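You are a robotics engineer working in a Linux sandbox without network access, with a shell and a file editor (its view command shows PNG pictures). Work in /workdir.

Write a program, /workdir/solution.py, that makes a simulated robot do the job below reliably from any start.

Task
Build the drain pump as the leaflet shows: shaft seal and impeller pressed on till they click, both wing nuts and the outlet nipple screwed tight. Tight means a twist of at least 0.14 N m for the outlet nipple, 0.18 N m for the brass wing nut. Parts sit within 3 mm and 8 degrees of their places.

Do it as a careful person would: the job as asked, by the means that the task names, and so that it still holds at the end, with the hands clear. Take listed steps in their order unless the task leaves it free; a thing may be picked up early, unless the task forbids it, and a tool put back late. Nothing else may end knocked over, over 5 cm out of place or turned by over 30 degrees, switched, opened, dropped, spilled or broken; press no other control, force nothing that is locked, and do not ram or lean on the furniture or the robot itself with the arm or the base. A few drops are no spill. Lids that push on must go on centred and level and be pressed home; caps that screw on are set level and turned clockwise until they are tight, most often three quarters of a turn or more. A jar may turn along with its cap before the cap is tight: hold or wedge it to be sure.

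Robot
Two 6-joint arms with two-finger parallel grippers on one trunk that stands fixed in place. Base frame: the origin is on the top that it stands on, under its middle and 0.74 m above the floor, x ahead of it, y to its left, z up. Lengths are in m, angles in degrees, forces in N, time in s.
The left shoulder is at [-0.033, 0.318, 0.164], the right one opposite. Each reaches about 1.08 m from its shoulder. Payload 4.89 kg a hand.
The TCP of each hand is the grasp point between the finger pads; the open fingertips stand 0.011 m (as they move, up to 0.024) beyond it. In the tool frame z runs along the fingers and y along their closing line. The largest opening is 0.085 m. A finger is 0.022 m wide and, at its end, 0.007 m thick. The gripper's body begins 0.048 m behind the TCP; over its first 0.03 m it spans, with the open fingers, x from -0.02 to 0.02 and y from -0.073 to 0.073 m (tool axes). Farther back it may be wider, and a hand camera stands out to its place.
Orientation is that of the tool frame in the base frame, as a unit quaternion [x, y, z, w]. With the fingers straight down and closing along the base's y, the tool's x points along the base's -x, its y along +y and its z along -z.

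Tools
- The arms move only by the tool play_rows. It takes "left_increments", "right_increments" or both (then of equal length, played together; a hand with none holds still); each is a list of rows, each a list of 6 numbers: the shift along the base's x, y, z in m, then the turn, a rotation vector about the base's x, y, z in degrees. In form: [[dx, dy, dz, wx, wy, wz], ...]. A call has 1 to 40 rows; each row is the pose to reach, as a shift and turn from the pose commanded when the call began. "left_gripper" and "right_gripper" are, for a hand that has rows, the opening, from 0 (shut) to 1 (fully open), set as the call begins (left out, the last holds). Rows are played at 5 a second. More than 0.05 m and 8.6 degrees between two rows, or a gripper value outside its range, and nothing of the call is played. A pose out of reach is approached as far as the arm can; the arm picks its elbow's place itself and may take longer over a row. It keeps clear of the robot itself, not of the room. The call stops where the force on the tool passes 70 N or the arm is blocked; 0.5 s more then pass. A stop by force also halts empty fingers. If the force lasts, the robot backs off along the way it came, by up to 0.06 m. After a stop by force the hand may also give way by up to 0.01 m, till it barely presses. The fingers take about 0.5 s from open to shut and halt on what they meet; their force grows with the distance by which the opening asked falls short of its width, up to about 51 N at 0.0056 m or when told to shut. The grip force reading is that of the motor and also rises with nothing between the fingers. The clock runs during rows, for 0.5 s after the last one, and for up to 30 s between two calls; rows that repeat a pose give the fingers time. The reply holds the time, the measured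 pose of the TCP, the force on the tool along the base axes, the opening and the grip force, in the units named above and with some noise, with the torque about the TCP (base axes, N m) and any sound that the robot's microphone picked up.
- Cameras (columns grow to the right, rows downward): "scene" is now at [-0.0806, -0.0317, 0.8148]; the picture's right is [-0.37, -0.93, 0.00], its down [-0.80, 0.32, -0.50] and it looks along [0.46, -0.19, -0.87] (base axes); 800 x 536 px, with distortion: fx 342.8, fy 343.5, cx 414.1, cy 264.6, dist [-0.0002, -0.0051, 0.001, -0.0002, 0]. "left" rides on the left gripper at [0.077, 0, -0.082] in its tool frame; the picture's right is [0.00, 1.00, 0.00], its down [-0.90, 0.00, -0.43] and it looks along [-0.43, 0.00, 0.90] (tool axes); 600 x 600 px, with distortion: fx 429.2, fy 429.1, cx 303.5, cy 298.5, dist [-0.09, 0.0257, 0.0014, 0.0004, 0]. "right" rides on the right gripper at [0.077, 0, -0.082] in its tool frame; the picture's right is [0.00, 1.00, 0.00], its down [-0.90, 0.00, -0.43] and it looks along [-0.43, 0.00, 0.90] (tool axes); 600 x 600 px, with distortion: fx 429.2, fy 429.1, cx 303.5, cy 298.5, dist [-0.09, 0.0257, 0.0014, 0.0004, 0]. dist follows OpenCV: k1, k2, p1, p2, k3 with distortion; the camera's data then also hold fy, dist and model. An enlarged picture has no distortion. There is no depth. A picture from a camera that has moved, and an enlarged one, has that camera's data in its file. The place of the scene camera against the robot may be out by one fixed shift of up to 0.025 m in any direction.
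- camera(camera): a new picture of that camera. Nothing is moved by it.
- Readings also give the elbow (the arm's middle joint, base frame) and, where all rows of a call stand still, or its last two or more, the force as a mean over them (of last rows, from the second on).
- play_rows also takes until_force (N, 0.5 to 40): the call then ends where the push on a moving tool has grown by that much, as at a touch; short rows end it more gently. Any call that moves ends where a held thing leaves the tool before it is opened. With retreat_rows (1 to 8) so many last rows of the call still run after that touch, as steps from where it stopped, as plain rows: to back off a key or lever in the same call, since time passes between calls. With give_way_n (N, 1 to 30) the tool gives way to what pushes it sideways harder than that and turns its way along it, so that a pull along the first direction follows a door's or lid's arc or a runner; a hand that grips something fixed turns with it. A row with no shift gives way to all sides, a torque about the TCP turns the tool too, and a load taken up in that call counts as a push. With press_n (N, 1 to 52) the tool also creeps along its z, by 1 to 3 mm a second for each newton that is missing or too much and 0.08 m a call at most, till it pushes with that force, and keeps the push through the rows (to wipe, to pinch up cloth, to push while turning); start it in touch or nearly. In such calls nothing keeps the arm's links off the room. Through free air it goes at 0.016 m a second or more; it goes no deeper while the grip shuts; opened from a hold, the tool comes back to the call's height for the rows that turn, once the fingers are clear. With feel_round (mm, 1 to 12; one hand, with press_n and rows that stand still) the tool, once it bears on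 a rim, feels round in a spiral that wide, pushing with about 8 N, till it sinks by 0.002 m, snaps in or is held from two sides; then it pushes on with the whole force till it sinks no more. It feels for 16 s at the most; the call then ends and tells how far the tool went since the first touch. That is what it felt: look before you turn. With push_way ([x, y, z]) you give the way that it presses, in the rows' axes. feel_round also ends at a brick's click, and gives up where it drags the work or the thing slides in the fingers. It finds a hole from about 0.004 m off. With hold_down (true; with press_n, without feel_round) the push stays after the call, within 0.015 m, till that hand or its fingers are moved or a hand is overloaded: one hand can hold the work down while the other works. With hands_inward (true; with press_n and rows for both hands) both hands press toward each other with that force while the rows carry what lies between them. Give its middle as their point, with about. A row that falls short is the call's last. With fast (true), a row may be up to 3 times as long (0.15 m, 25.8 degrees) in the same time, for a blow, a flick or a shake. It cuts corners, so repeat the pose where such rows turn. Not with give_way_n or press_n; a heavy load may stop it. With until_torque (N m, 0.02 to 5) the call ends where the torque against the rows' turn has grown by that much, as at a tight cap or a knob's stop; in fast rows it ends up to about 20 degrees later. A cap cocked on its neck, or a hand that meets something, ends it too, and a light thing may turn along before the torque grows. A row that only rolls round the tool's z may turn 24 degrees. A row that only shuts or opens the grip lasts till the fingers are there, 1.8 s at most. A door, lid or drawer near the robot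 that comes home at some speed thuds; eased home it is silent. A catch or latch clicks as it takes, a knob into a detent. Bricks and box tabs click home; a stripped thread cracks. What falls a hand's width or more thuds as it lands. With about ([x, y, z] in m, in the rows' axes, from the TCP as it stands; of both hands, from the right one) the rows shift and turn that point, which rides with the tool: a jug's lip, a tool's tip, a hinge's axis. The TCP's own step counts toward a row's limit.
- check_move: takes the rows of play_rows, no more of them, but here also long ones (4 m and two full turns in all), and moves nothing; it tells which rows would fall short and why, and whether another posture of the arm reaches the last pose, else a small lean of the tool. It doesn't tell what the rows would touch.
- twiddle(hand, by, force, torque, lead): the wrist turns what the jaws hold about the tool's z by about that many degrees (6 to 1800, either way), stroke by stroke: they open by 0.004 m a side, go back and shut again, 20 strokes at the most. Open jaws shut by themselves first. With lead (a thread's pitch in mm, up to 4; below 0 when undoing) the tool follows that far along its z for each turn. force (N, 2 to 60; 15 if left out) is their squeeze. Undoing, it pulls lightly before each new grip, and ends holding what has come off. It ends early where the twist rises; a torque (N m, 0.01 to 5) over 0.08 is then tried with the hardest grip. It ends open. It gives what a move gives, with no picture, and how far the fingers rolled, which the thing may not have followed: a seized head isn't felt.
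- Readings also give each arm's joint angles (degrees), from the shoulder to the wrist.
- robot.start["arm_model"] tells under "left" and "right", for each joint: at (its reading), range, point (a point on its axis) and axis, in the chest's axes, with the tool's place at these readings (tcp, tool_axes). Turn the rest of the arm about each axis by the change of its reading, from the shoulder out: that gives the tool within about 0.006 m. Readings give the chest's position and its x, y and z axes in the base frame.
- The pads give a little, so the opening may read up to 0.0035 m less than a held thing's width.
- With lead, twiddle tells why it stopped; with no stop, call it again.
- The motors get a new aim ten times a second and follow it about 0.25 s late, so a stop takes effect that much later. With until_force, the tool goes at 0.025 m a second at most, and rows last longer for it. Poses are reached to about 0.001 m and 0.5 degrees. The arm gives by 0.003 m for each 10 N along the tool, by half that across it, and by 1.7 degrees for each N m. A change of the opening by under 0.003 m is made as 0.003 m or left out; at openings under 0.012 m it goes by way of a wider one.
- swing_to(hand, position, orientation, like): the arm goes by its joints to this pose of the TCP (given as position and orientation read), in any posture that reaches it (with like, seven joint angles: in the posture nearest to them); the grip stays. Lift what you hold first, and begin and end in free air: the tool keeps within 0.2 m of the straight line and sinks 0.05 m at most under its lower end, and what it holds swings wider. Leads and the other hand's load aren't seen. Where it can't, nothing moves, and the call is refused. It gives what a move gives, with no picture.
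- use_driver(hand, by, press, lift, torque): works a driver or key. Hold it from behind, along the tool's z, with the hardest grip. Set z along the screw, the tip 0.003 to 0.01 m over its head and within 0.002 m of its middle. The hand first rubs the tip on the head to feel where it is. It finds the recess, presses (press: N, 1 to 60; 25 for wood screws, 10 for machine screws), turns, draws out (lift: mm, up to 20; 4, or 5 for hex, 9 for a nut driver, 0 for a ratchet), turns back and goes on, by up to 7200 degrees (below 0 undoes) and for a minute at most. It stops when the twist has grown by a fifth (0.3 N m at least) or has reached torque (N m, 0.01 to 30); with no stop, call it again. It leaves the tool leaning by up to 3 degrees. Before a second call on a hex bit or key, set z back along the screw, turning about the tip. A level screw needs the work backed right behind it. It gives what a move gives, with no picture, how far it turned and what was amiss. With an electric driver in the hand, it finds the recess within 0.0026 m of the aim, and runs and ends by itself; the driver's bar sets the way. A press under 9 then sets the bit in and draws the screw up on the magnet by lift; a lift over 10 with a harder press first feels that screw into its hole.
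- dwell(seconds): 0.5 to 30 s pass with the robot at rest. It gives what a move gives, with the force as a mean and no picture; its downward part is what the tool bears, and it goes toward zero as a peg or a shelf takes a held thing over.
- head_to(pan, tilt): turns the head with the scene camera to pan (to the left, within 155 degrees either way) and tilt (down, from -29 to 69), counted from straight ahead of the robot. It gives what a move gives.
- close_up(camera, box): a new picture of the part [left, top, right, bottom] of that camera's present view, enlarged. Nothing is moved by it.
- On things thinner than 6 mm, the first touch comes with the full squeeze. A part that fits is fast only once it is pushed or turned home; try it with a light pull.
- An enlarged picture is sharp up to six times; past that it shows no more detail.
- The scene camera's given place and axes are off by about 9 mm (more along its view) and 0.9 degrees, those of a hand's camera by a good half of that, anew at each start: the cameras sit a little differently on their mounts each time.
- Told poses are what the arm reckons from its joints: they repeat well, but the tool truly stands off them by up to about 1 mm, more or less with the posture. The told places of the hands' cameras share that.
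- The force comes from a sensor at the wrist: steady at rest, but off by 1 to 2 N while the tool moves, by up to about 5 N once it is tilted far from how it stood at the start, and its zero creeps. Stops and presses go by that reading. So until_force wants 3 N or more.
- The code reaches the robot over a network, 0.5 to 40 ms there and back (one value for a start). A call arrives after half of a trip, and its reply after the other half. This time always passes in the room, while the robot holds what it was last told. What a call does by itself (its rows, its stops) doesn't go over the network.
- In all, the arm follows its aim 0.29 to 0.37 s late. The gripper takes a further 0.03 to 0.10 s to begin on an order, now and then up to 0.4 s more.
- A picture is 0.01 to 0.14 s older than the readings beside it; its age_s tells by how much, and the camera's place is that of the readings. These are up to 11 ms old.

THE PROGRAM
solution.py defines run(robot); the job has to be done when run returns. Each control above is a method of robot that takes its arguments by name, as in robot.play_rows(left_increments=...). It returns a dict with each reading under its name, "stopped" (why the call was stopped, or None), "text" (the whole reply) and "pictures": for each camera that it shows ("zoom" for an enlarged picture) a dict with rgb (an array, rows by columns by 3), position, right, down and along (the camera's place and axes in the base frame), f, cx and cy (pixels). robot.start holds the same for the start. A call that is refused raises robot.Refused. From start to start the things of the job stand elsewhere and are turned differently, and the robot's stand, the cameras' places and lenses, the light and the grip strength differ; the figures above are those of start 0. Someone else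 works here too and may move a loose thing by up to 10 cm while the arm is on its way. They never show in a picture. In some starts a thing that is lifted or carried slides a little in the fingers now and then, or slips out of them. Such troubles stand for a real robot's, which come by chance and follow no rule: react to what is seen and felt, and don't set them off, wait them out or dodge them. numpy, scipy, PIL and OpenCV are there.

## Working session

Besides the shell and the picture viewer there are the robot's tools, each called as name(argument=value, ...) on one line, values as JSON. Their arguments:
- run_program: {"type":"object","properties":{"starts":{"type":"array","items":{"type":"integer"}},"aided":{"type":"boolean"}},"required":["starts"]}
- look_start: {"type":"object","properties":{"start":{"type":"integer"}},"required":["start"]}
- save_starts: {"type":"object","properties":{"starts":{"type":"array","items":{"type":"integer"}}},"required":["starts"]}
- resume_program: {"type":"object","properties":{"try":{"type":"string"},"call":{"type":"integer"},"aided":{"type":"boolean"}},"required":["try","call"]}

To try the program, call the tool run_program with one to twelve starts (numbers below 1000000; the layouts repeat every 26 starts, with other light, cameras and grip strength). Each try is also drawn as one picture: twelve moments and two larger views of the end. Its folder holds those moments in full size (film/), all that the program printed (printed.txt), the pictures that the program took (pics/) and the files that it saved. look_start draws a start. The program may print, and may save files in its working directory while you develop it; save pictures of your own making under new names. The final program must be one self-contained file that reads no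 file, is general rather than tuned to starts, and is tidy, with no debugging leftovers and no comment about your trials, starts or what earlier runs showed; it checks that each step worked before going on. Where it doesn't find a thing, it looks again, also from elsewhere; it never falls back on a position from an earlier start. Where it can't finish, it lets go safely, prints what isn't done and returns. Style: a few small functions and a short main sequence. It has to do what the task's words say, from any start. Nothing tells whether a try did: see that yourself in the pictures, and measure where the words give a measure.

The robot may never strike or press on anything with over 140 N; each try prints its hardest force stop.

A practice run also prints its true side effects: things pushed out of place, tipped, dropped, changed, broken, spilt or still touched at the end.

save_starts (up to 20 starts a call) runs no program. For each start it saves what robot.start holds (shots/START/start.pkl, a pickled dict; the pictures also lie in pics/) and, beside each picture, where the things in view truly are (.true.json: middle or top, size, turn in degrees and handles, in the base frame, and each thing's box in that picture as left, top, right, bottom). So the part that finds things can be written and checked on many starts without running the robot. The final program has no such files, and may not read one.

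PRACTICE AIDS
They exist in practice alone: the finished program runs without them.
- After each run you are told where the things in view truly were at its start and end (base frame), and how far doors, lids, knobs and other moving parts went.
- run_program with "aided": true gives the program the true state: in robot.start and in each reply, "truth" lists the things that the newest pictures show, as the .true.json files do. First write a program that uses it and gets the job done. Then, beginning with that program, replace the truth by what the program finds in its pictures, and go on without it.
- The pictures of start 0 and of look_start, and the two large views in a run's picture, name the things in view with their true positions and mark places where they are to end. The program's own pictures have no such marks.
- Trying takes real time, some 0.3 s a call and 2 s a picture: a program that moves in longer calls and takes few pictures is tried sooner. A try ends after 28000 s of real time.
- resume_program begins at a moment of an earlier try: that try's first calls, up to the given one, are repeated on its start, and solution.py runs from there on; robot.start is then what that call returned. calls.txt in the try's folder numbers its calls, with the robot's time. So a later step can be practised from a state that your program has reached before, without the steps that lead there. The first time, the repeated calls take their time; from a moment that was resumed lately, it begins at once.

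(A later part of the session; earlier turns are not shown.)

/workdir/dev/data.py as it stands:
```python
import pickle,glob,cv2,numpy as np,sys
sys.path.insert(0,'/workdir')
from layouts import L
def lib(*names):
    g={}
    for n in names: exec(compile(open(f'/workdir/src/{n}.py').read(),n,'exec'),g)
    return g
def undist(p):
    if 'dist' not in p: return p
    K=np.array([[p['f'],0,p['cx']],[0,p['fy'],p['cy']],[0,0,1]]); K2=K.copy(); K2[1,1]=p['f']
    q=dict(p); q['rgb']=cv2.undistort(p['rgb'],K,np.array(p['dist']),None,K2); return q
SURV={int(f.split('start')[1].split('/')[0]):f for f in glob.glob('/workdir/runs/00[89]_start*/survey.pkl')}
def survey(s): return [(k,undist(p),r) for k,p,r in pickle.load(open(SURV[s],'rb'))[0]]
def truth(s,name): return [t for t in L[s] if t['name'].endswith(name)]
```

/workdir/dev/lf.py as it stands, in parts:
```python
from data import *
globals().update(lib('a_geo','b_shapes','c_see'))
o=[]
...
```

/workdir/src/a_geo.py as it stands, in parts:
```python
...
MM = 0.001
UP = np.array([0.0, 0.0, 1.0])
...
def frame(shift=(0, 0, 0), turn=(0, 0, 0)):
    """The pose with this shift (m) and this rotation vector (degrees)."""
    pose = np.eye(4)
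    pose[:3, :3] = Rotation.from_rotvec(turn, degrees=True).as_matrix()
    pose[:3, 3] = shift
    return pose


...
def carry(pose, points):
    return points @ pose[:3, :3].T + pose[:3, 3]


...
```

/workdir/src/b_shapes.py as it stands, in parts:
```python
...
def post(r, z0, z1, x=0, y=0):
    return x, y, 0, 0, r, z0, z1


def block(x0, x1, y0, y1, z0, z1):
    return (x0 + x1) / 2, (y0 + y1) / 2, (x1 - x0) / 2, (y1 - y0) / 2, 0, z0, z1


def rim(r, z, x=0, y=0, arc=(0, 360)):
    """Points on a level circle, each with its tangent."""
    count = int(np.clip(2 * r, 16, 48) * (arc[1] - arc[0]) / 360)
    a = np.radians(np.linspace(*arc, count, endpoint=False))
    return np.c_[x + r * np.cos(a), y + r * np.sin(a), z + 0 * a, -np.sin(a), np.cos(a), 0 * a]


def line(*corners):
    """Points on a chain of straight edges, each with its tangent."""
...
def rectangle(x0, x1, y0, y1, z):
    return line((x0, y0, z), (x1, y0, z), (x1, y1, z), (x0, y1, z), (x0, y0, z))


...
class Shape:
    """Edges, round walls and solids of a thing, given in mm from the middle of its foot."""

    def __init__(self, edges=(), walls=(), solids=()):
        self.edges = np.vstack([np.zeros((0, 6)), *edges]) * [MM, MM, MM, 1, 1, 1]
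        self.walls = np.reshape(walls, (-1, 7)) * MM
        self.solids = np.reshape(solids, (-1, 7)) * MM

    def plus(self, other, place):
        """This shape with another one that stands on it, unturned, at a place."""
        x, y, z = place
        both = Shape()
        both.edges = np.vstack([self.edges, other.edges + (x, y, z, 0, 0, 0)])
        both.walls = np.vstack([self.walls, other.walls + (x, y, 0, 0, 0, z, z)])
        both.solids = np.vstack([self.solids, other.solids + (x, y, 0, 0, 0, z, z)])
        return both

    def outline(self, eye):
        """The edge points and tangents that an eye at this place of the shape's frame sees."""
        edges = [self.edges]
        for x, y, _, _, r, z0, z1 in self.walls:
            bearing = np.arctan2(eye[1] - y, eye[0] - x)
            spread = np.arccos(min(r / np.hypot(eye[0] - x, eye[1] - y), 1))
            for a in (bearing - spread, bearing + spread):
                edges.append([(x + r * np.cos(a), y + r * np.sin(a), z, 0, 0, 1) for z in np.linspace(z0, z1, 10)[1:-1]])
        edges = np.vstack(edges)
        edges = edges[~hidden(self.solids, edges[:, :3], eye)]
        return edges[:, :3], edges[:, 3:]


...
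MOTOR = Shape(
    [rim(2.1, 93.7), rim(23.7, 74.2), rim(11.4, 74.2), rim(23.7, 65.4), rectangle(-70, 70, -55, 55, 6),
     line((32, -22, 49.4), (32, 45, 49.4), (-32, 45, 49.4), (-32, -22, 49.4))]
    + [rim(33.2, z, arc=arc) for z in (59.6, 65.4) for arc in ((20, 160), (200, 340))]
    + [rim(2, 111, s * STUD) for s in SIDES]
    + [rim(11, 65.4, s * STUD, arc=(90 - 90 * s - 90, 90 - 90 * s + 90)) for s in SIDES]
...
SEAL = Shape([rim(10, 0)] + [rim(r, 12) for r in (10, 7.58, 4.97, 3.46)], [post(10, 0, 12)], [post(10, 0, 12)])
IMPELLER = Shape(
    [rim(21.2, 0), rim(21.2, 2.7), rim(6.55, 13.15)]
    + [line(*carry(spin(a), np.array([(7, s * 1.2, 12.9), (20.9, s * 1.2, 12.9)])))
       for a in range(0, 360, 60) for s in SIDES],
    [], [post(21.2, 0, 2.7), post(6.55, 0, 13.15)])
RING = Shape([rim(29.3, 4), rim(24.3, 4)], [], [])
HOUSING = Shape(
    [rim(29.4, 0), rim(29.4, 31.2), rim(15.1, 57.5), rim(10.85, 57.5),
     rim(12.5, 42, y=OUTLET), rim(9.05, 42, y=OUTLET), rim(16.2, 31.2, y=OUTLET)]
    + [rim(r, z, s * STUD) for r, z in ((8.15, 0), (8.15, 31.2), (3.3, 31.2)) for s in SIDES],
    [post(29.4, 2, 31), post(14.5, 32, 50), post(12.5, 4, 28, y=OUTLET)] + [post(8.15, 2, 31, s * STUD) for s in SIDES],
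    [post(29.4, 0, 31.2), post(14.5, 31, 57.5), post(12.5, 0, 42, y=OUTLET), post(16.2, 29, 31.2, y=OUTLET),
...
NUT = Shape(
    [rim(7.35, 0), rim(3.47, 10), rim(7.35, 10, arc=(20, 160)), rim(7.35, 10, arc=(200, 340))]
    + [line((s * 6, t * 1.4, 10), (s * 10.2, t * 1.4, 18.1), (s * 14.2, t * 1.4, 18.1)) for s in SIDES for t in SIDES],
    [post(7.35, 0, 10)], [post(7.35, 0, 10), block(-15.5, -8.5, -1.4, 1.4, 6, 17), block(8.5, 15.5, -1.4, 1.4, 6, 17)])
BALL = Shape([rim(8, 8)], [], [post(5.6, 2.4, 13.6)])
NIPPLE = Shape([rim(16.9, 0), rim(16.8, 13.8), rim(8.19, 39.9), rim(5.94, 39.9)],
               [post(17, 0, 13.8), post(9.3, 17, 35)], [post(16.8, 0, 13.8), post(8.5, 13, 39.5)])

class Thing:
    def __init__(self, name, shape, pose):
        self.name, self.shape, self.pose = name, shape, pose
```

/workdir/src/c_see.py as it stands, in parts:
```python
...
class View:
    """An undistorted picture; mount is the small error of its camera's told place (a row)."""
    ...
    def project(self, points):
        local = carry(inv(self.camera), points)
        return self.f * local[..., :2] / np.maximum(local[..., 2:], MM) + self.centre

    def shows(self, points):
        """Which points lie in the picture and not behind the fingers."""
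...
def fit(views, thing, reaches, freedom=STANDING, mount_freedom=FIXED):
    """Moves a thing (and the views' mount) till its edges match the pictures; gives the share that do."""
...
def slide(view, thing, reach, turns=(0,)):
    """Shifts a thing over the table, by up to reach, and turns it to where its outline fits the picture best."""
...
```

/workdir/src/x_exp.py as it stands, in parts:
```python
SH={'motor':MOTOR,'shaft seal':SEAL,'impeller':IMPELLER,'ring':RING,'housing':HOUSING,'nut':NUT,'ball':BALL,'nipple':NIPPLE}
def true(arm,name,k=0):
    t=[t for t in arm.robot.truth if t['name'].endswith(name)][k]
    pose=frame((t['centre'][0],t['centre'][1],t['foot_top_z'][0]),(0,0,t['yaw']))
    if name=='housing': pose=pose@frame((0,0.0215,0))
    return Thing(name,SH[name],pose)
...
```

View /workdir/v/a.png

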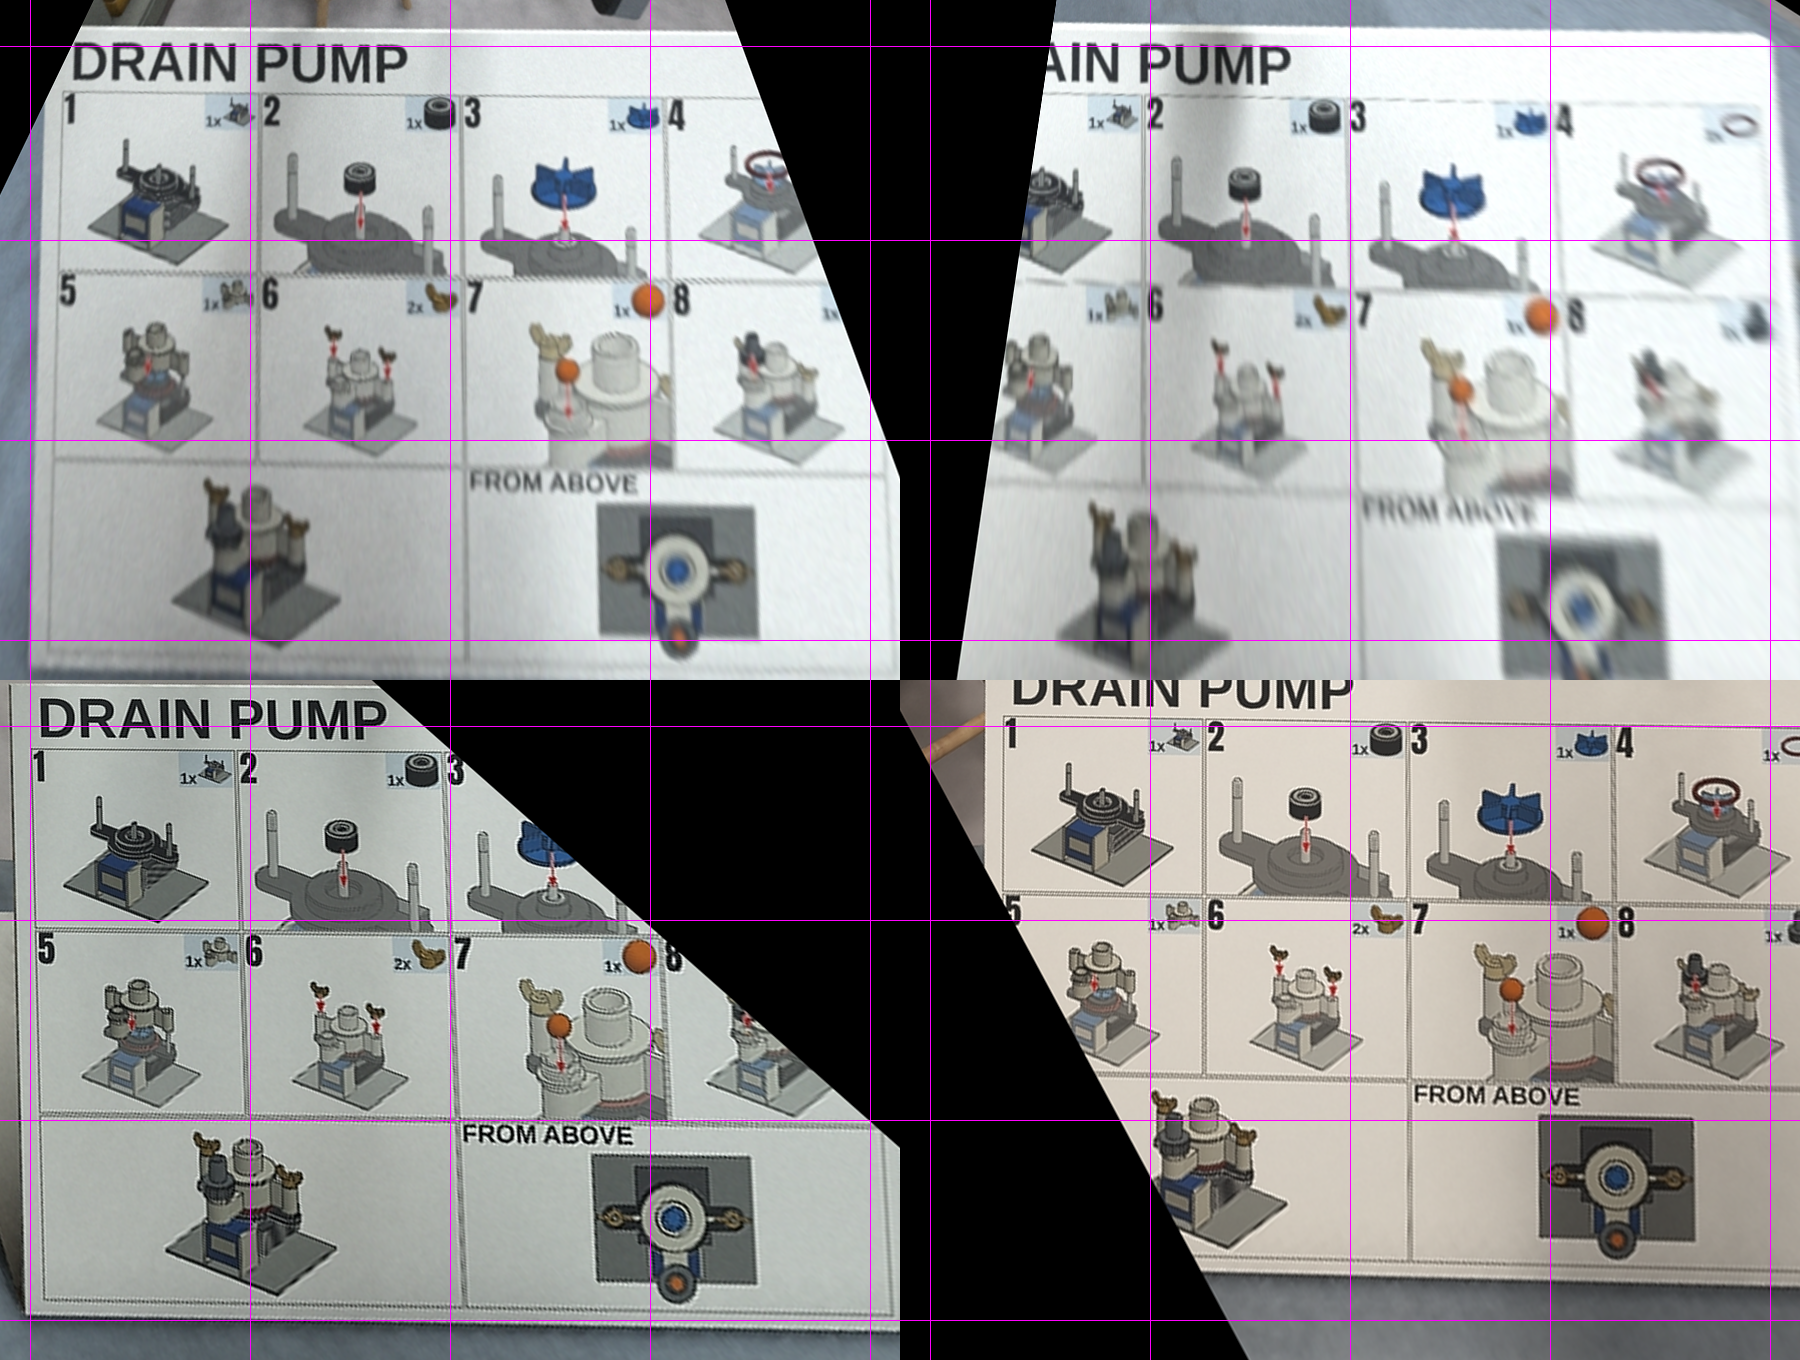

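```bash
cd /workdir && python3 - <<'EOF'
import re
s=open('src/b_shapes.py').read()
s=s.replace('''    """Edges, round walls and solids of a thing, given in mm from the middle of its foot."""

    def __init__(self, edges=(), walls=(), solids=()):
''','''    """Edges, round walls and solids of a thing, or its radius as a ball, in mm from the middle of its foot."""

    def __init__(self, edges=(), walls=(), solids=(), ball=0):
        self.ball = ball * MM
''')
s=s.replace('''        edges = [self.edges]
        for x, y''','''        if self.ball:
            axes = np.linalg.svd([eye - self.ball * UP])[2][[1, 2, 0]]
            return (self.edges[:, :3] - self.ball * UP) @ axes + self.ball * UP, self.edges[:, 3:] @ axes
        edges = [self.edges]
        for x, y''')
s=s.replace("BALL = Shape([rim(8, 8)], [], [post(5.6, 2.4, 13.6)])","BALL = Shape([rim(8, 8)], [], [post(8, 0, 16)], ball=8)")
s=s.replace("RING = Shape([rim(29.3, 4), rim(24.3, 4)], [], [])","RING = Shape([rim(29.3, 2.5), rim(24.3, 2.5)], [], [])")
s=s.replace('''

class Thing:''','''BOARD = Shape([rectangle(-70, 70, -40, 40, 9), rim(7.5, 17, 40)], [], [block(-70, 70, -40, 40, 0, 9), block(-44, -16, -34, 34, 9, 19)])
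LEAFLET = Shape(
    [line((-x, 0.47 * b - 95, 0.89 * b), (x, 0.47 * b - 95, 0.89 * b))
     for x, b in ((210, 0), (203, 94), (203, 182), (203, 268), (210, 297))]
    + [line((x, 0.47 * a - 95, 0.89 * a), (x, 0.47 * b - 95, 0.89 * b))
       for x, a, b in ((-210, 0, 297), (-101, 94, 268), (0, 7, 268), (101, 94, 268), (210, 0, 297))],
    [], [block(-210, 210, 0.47 * b - 78, 97 if b == 0 else 47, 0.89 * b, 0.89 * (b + 33)) for b in range(0, 297, 33)])


class Thing:''')
open('src/b_shapes.py','w').write(s)
EOF
cat > dev/st.py <<'EOF'
from data import *
globals().update(lib('a_geo','b_shapes','c_see'))
K={'motor':(MOTOR,55,0,36),'shaft seal':(SEAL,8,0,10),'impeller':(IMPELLER,6,0,20),'ring':(RING,2,24,29),'housing':(HOUSING,28,0,30),'nut':(NUT,8,0,8),'ball':(BALL,8,0,7),'nipple':(NIPPLE,16,0,16),'board':(BOARD,9,0,45),'leaflet':(LEAFLET,130,0,120)}
import collections
R=collections.defaultdict(list); tiles=collections.defaultdict(list)
for s in sorted(SURV):
    for k,p,r in survey(s)[1:]:
        v=View(p,np.zeros(6))
        for name,(sh,z,r0,r1) in K.items():
            for t in truth(s,name):
                pose=frame((*t['centre'][:2],t['foot_top_z'][0]),(0,0,t['yaw']))
                if name=='housing': pose=pose@frame((0,0.0215,0))
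                th=Thing(name,sh,pose)
                if not v.shows(carry(pose,sh.edges[:,:3])).mean()>(.5 if name=='leaflet' else .95): continue
                sc=slide(v,th,0.045 if k=='zoom' else 0.016); share=fit([v],th,(3,2,1.5))
                c=th.pose[:3,3]+UP*z*MM; g=np.linspace(-2*r1,2*r1,60); a,b=np.meshgrid(g,g); rr=np.hypot(a,b)
                im=cv2.remap(v.rgb,v.project(c+np.stack([a,b,0*a],-1)*MM).astype(np.float32),None,cv2.INTER_LINEAR)
                lg=np.log(im+8.); cen=lg[(rr>=r0)&(rr<r1)].mean(0); sur=lg[(rr>r1*1.25+2)&(rr<r1*1.6+4)].mean(0)
                R[name].append((sc,share,*cen,*(cen-sur)))
                im=cv2.resize(im,(72,72)); cv2.putText(im,'%.0f %.0f'%(sc*100,share*100),(1,10),0,.35,(255,0,255)); tiles[name].append(im)
pickle.dump(dict(R),open('/workdir/v/st.pkl','wb'))
rows=[]
for n in K:
    a=np.array(R[n]); good=a[(a[:,1]>.5)&(a[:,0]>np.median(a[:,0])*.8)]
    print(n,len(a),len(good)); print('  ',np.percentile(good,[3,50,97],axis=0).round(2).tolist())
    T=tiles[n][::max(1,len(tiles[n])//50+1)][:50]; T+=[0*T[0]]*(50-len(T)); rows+=[np.hstack(T[:25]),np.hstack(T[25:])]
cv2.imwrite('/workdir/v/a.png',np.vstack(rows)[...,::-1])
EOF
cd dev && time python3 st.py
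```

```text
motor 48 33
   [[0.41, 0.61, 3.87, 3.93, 3.95, -0.51, -0.55, -0.56], [0.52, 0.8, 4.26, 4.31, 4.34, -0.35, -0.38, -0.38], [0.63, 0.88, 4.82, 4.77, 4.74, -0.18, -0.19, -0.18]]
shaft seal 61 44
   [[0.48, 0.6, 3.64, 3.67, 3.63, -0.38, -0.43, -0.47], [0.59, 0.77, 4.61, 4.7, 4.72, -0.17, -0.21, -0.23], [0.76, 0.91, 4.86, 4.87, 4.91, 0.01, -0.03, -0.05]]
impeller 65 49
   [[0.43, 0.7, 3.42, 3.93, 4.34, -0.83, -0.39, -0.04], [0.53, 0.83, 4.09, 4.55, 4.94, -0.59, -0.2, 0.15], [0.67, 0.96, 4.61, 4.95, 5.29, -0.24, 0.0, 0.28]]
ring 52 44
   [[0.67, 0.53, 4.88, 4.21, 4.03, -0.14, -0.65, -0.73], [0.73, 0.76, 5.08, 4.41, 4.22, 0.07, -0.55, -0.56], [0.84, 0.97, 5.36, 4.88, 4.64, 0.81, 0.14, 0.08]]
housing 57 41
   [[0.5, 0.64, 5.06, 5.04, 4.96, 0.27, 0.22, 0.16], [0.6, 0.82, 5.27, 5.25, 5.2, 0.39, 0.35, 0.29], [0.79, 0.95, 5.4, 5.4, 5.38, 0.46, 0.43, 0.39]]
nut 134 97
   [[0.33, 0.62, 4.16, 4.07, 3.59, -0.22, -0.39, -0.87], [0.44, 0.8, 4.95, 4.77, 4.22, 0.22, 0.03, -0.54], [0.61, 0.97, 5.28, 5.24, 5.03, 0.52, 0.34, 0.19]]
ball 64 52
   [[0.74, 0.75, 5.14, 4.63, 3.83, 0.47, 0.01, -0.83], [0.86, 1.0, 5.37, 4.88, 4.06, 0.64, 0.09, -0.74], [0.95, 1.0, 5.48, 4.99, 4.3, 0.8, 0.21, -0.58]]
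nipple 60 49
   [[0.38, 0.58, 3.94, 4.04, 4.07, -0.3, -0.31, -0.32], [0.47, 0.73, 4.65, 4.72, 4.77, -0.07, -0.08, -0.08], [0.7, 0.94, 4.87, 4.93, 4.98, 0.05, 0.04, 0.04]]
board 13 9
   [[0.75, 0.52, 5.08, 4.9, 4.63, 0.2, 0.0, -0.19], [0.83, 0.66, 5.16, 4.98, 4.79, 0.24, 0.05, -0.14], [0.88, 0.89, 5.26, 5.07, 4.8, 0.6, 0.43, 0.24]]
leaflet 54 29
   [[0.45, 0.51, 3.82, 3.84, 3.82, 0.05, 0.04, 0.01], [0.53, 0.56, 5.01, 5.01, 4.92, 0.74, 0.74, 0.71], [0.69, 0.76, 5.35, 5.36, 5.35, 1.38, 1.37, 1.36]]
real	0m24.950s
user	0m47.036s
sys	0m1.466s
```

View /workdir/v/a.png

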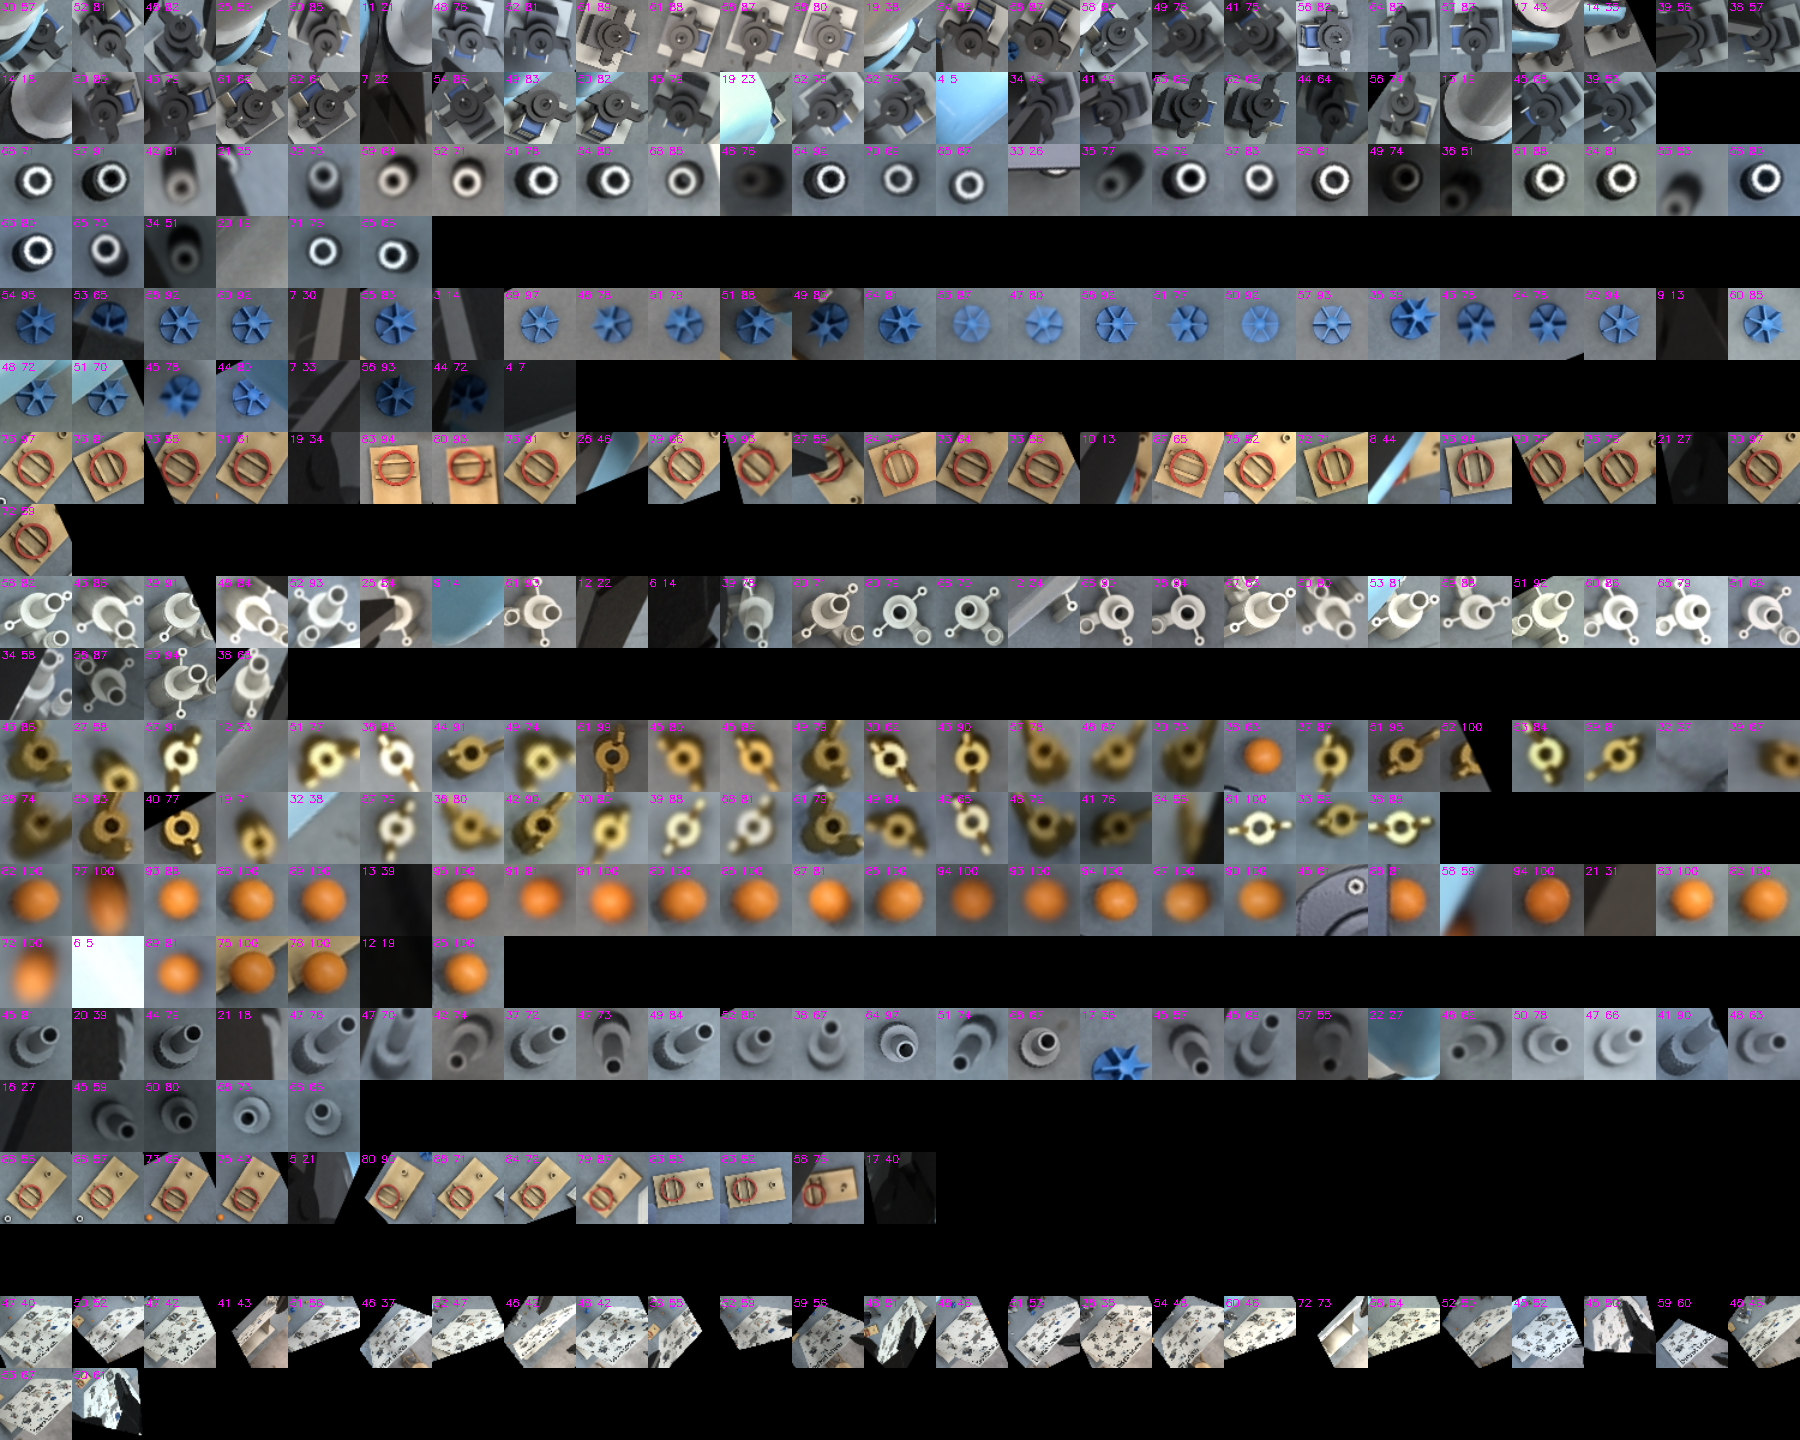

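```bash
cd /workdir && python3 - <<'EOF'
import sys; sys.path.insert(0,'dev')
from data import *
ims=[]
for s,i,box in ((11,3,(330,60,800,538)),(11,9,(0,0,600,600)),(4,5,(0,0,600,600)),(4,7,(0,0,600,600)),(4,0,(130,0,670,536)),(10,0,(130,0,670,536))):
    S=survey(s); im=S[i][1]['rgb'][box[1]:box[3],box[0]:box[2]]; ims.append(cv2.resize(im,(600,600)))
cv2.imwrite('v/a.png',np.vstack([np.hstack(ims[:3]),np.hstack(ims[3:])])[...,::-1])
EOF
ls runs/ | tr '\n' ' '; ls runs/009_start4/film
```

```text
003_start0 004_start0 005_start0 006_start0 007_start11 007_start4 007_start8 008_start10 008_start11 008_start13 008_start15 008_start19 008_start25 008_start3 008_start8 009_start0 009_start1 009_start12 009_start17 009_start21 009_start23 009_start4 009_start5 010_start7 011_start7 012_start7 013_start7 014_start7 015_start7 016_start7 017_start7 018_start7 019_start7 020_start7 021_start7 022_start7 023_start7 024_start7 025_start7 00_0s.png
01_0s.png
02_4s.png
03_4s.png
04_10s.png
05_10s.png
06_16s.png
07_16s.png
08_21s.png
09_21s.png
10_24s.png
11_24s.png
```

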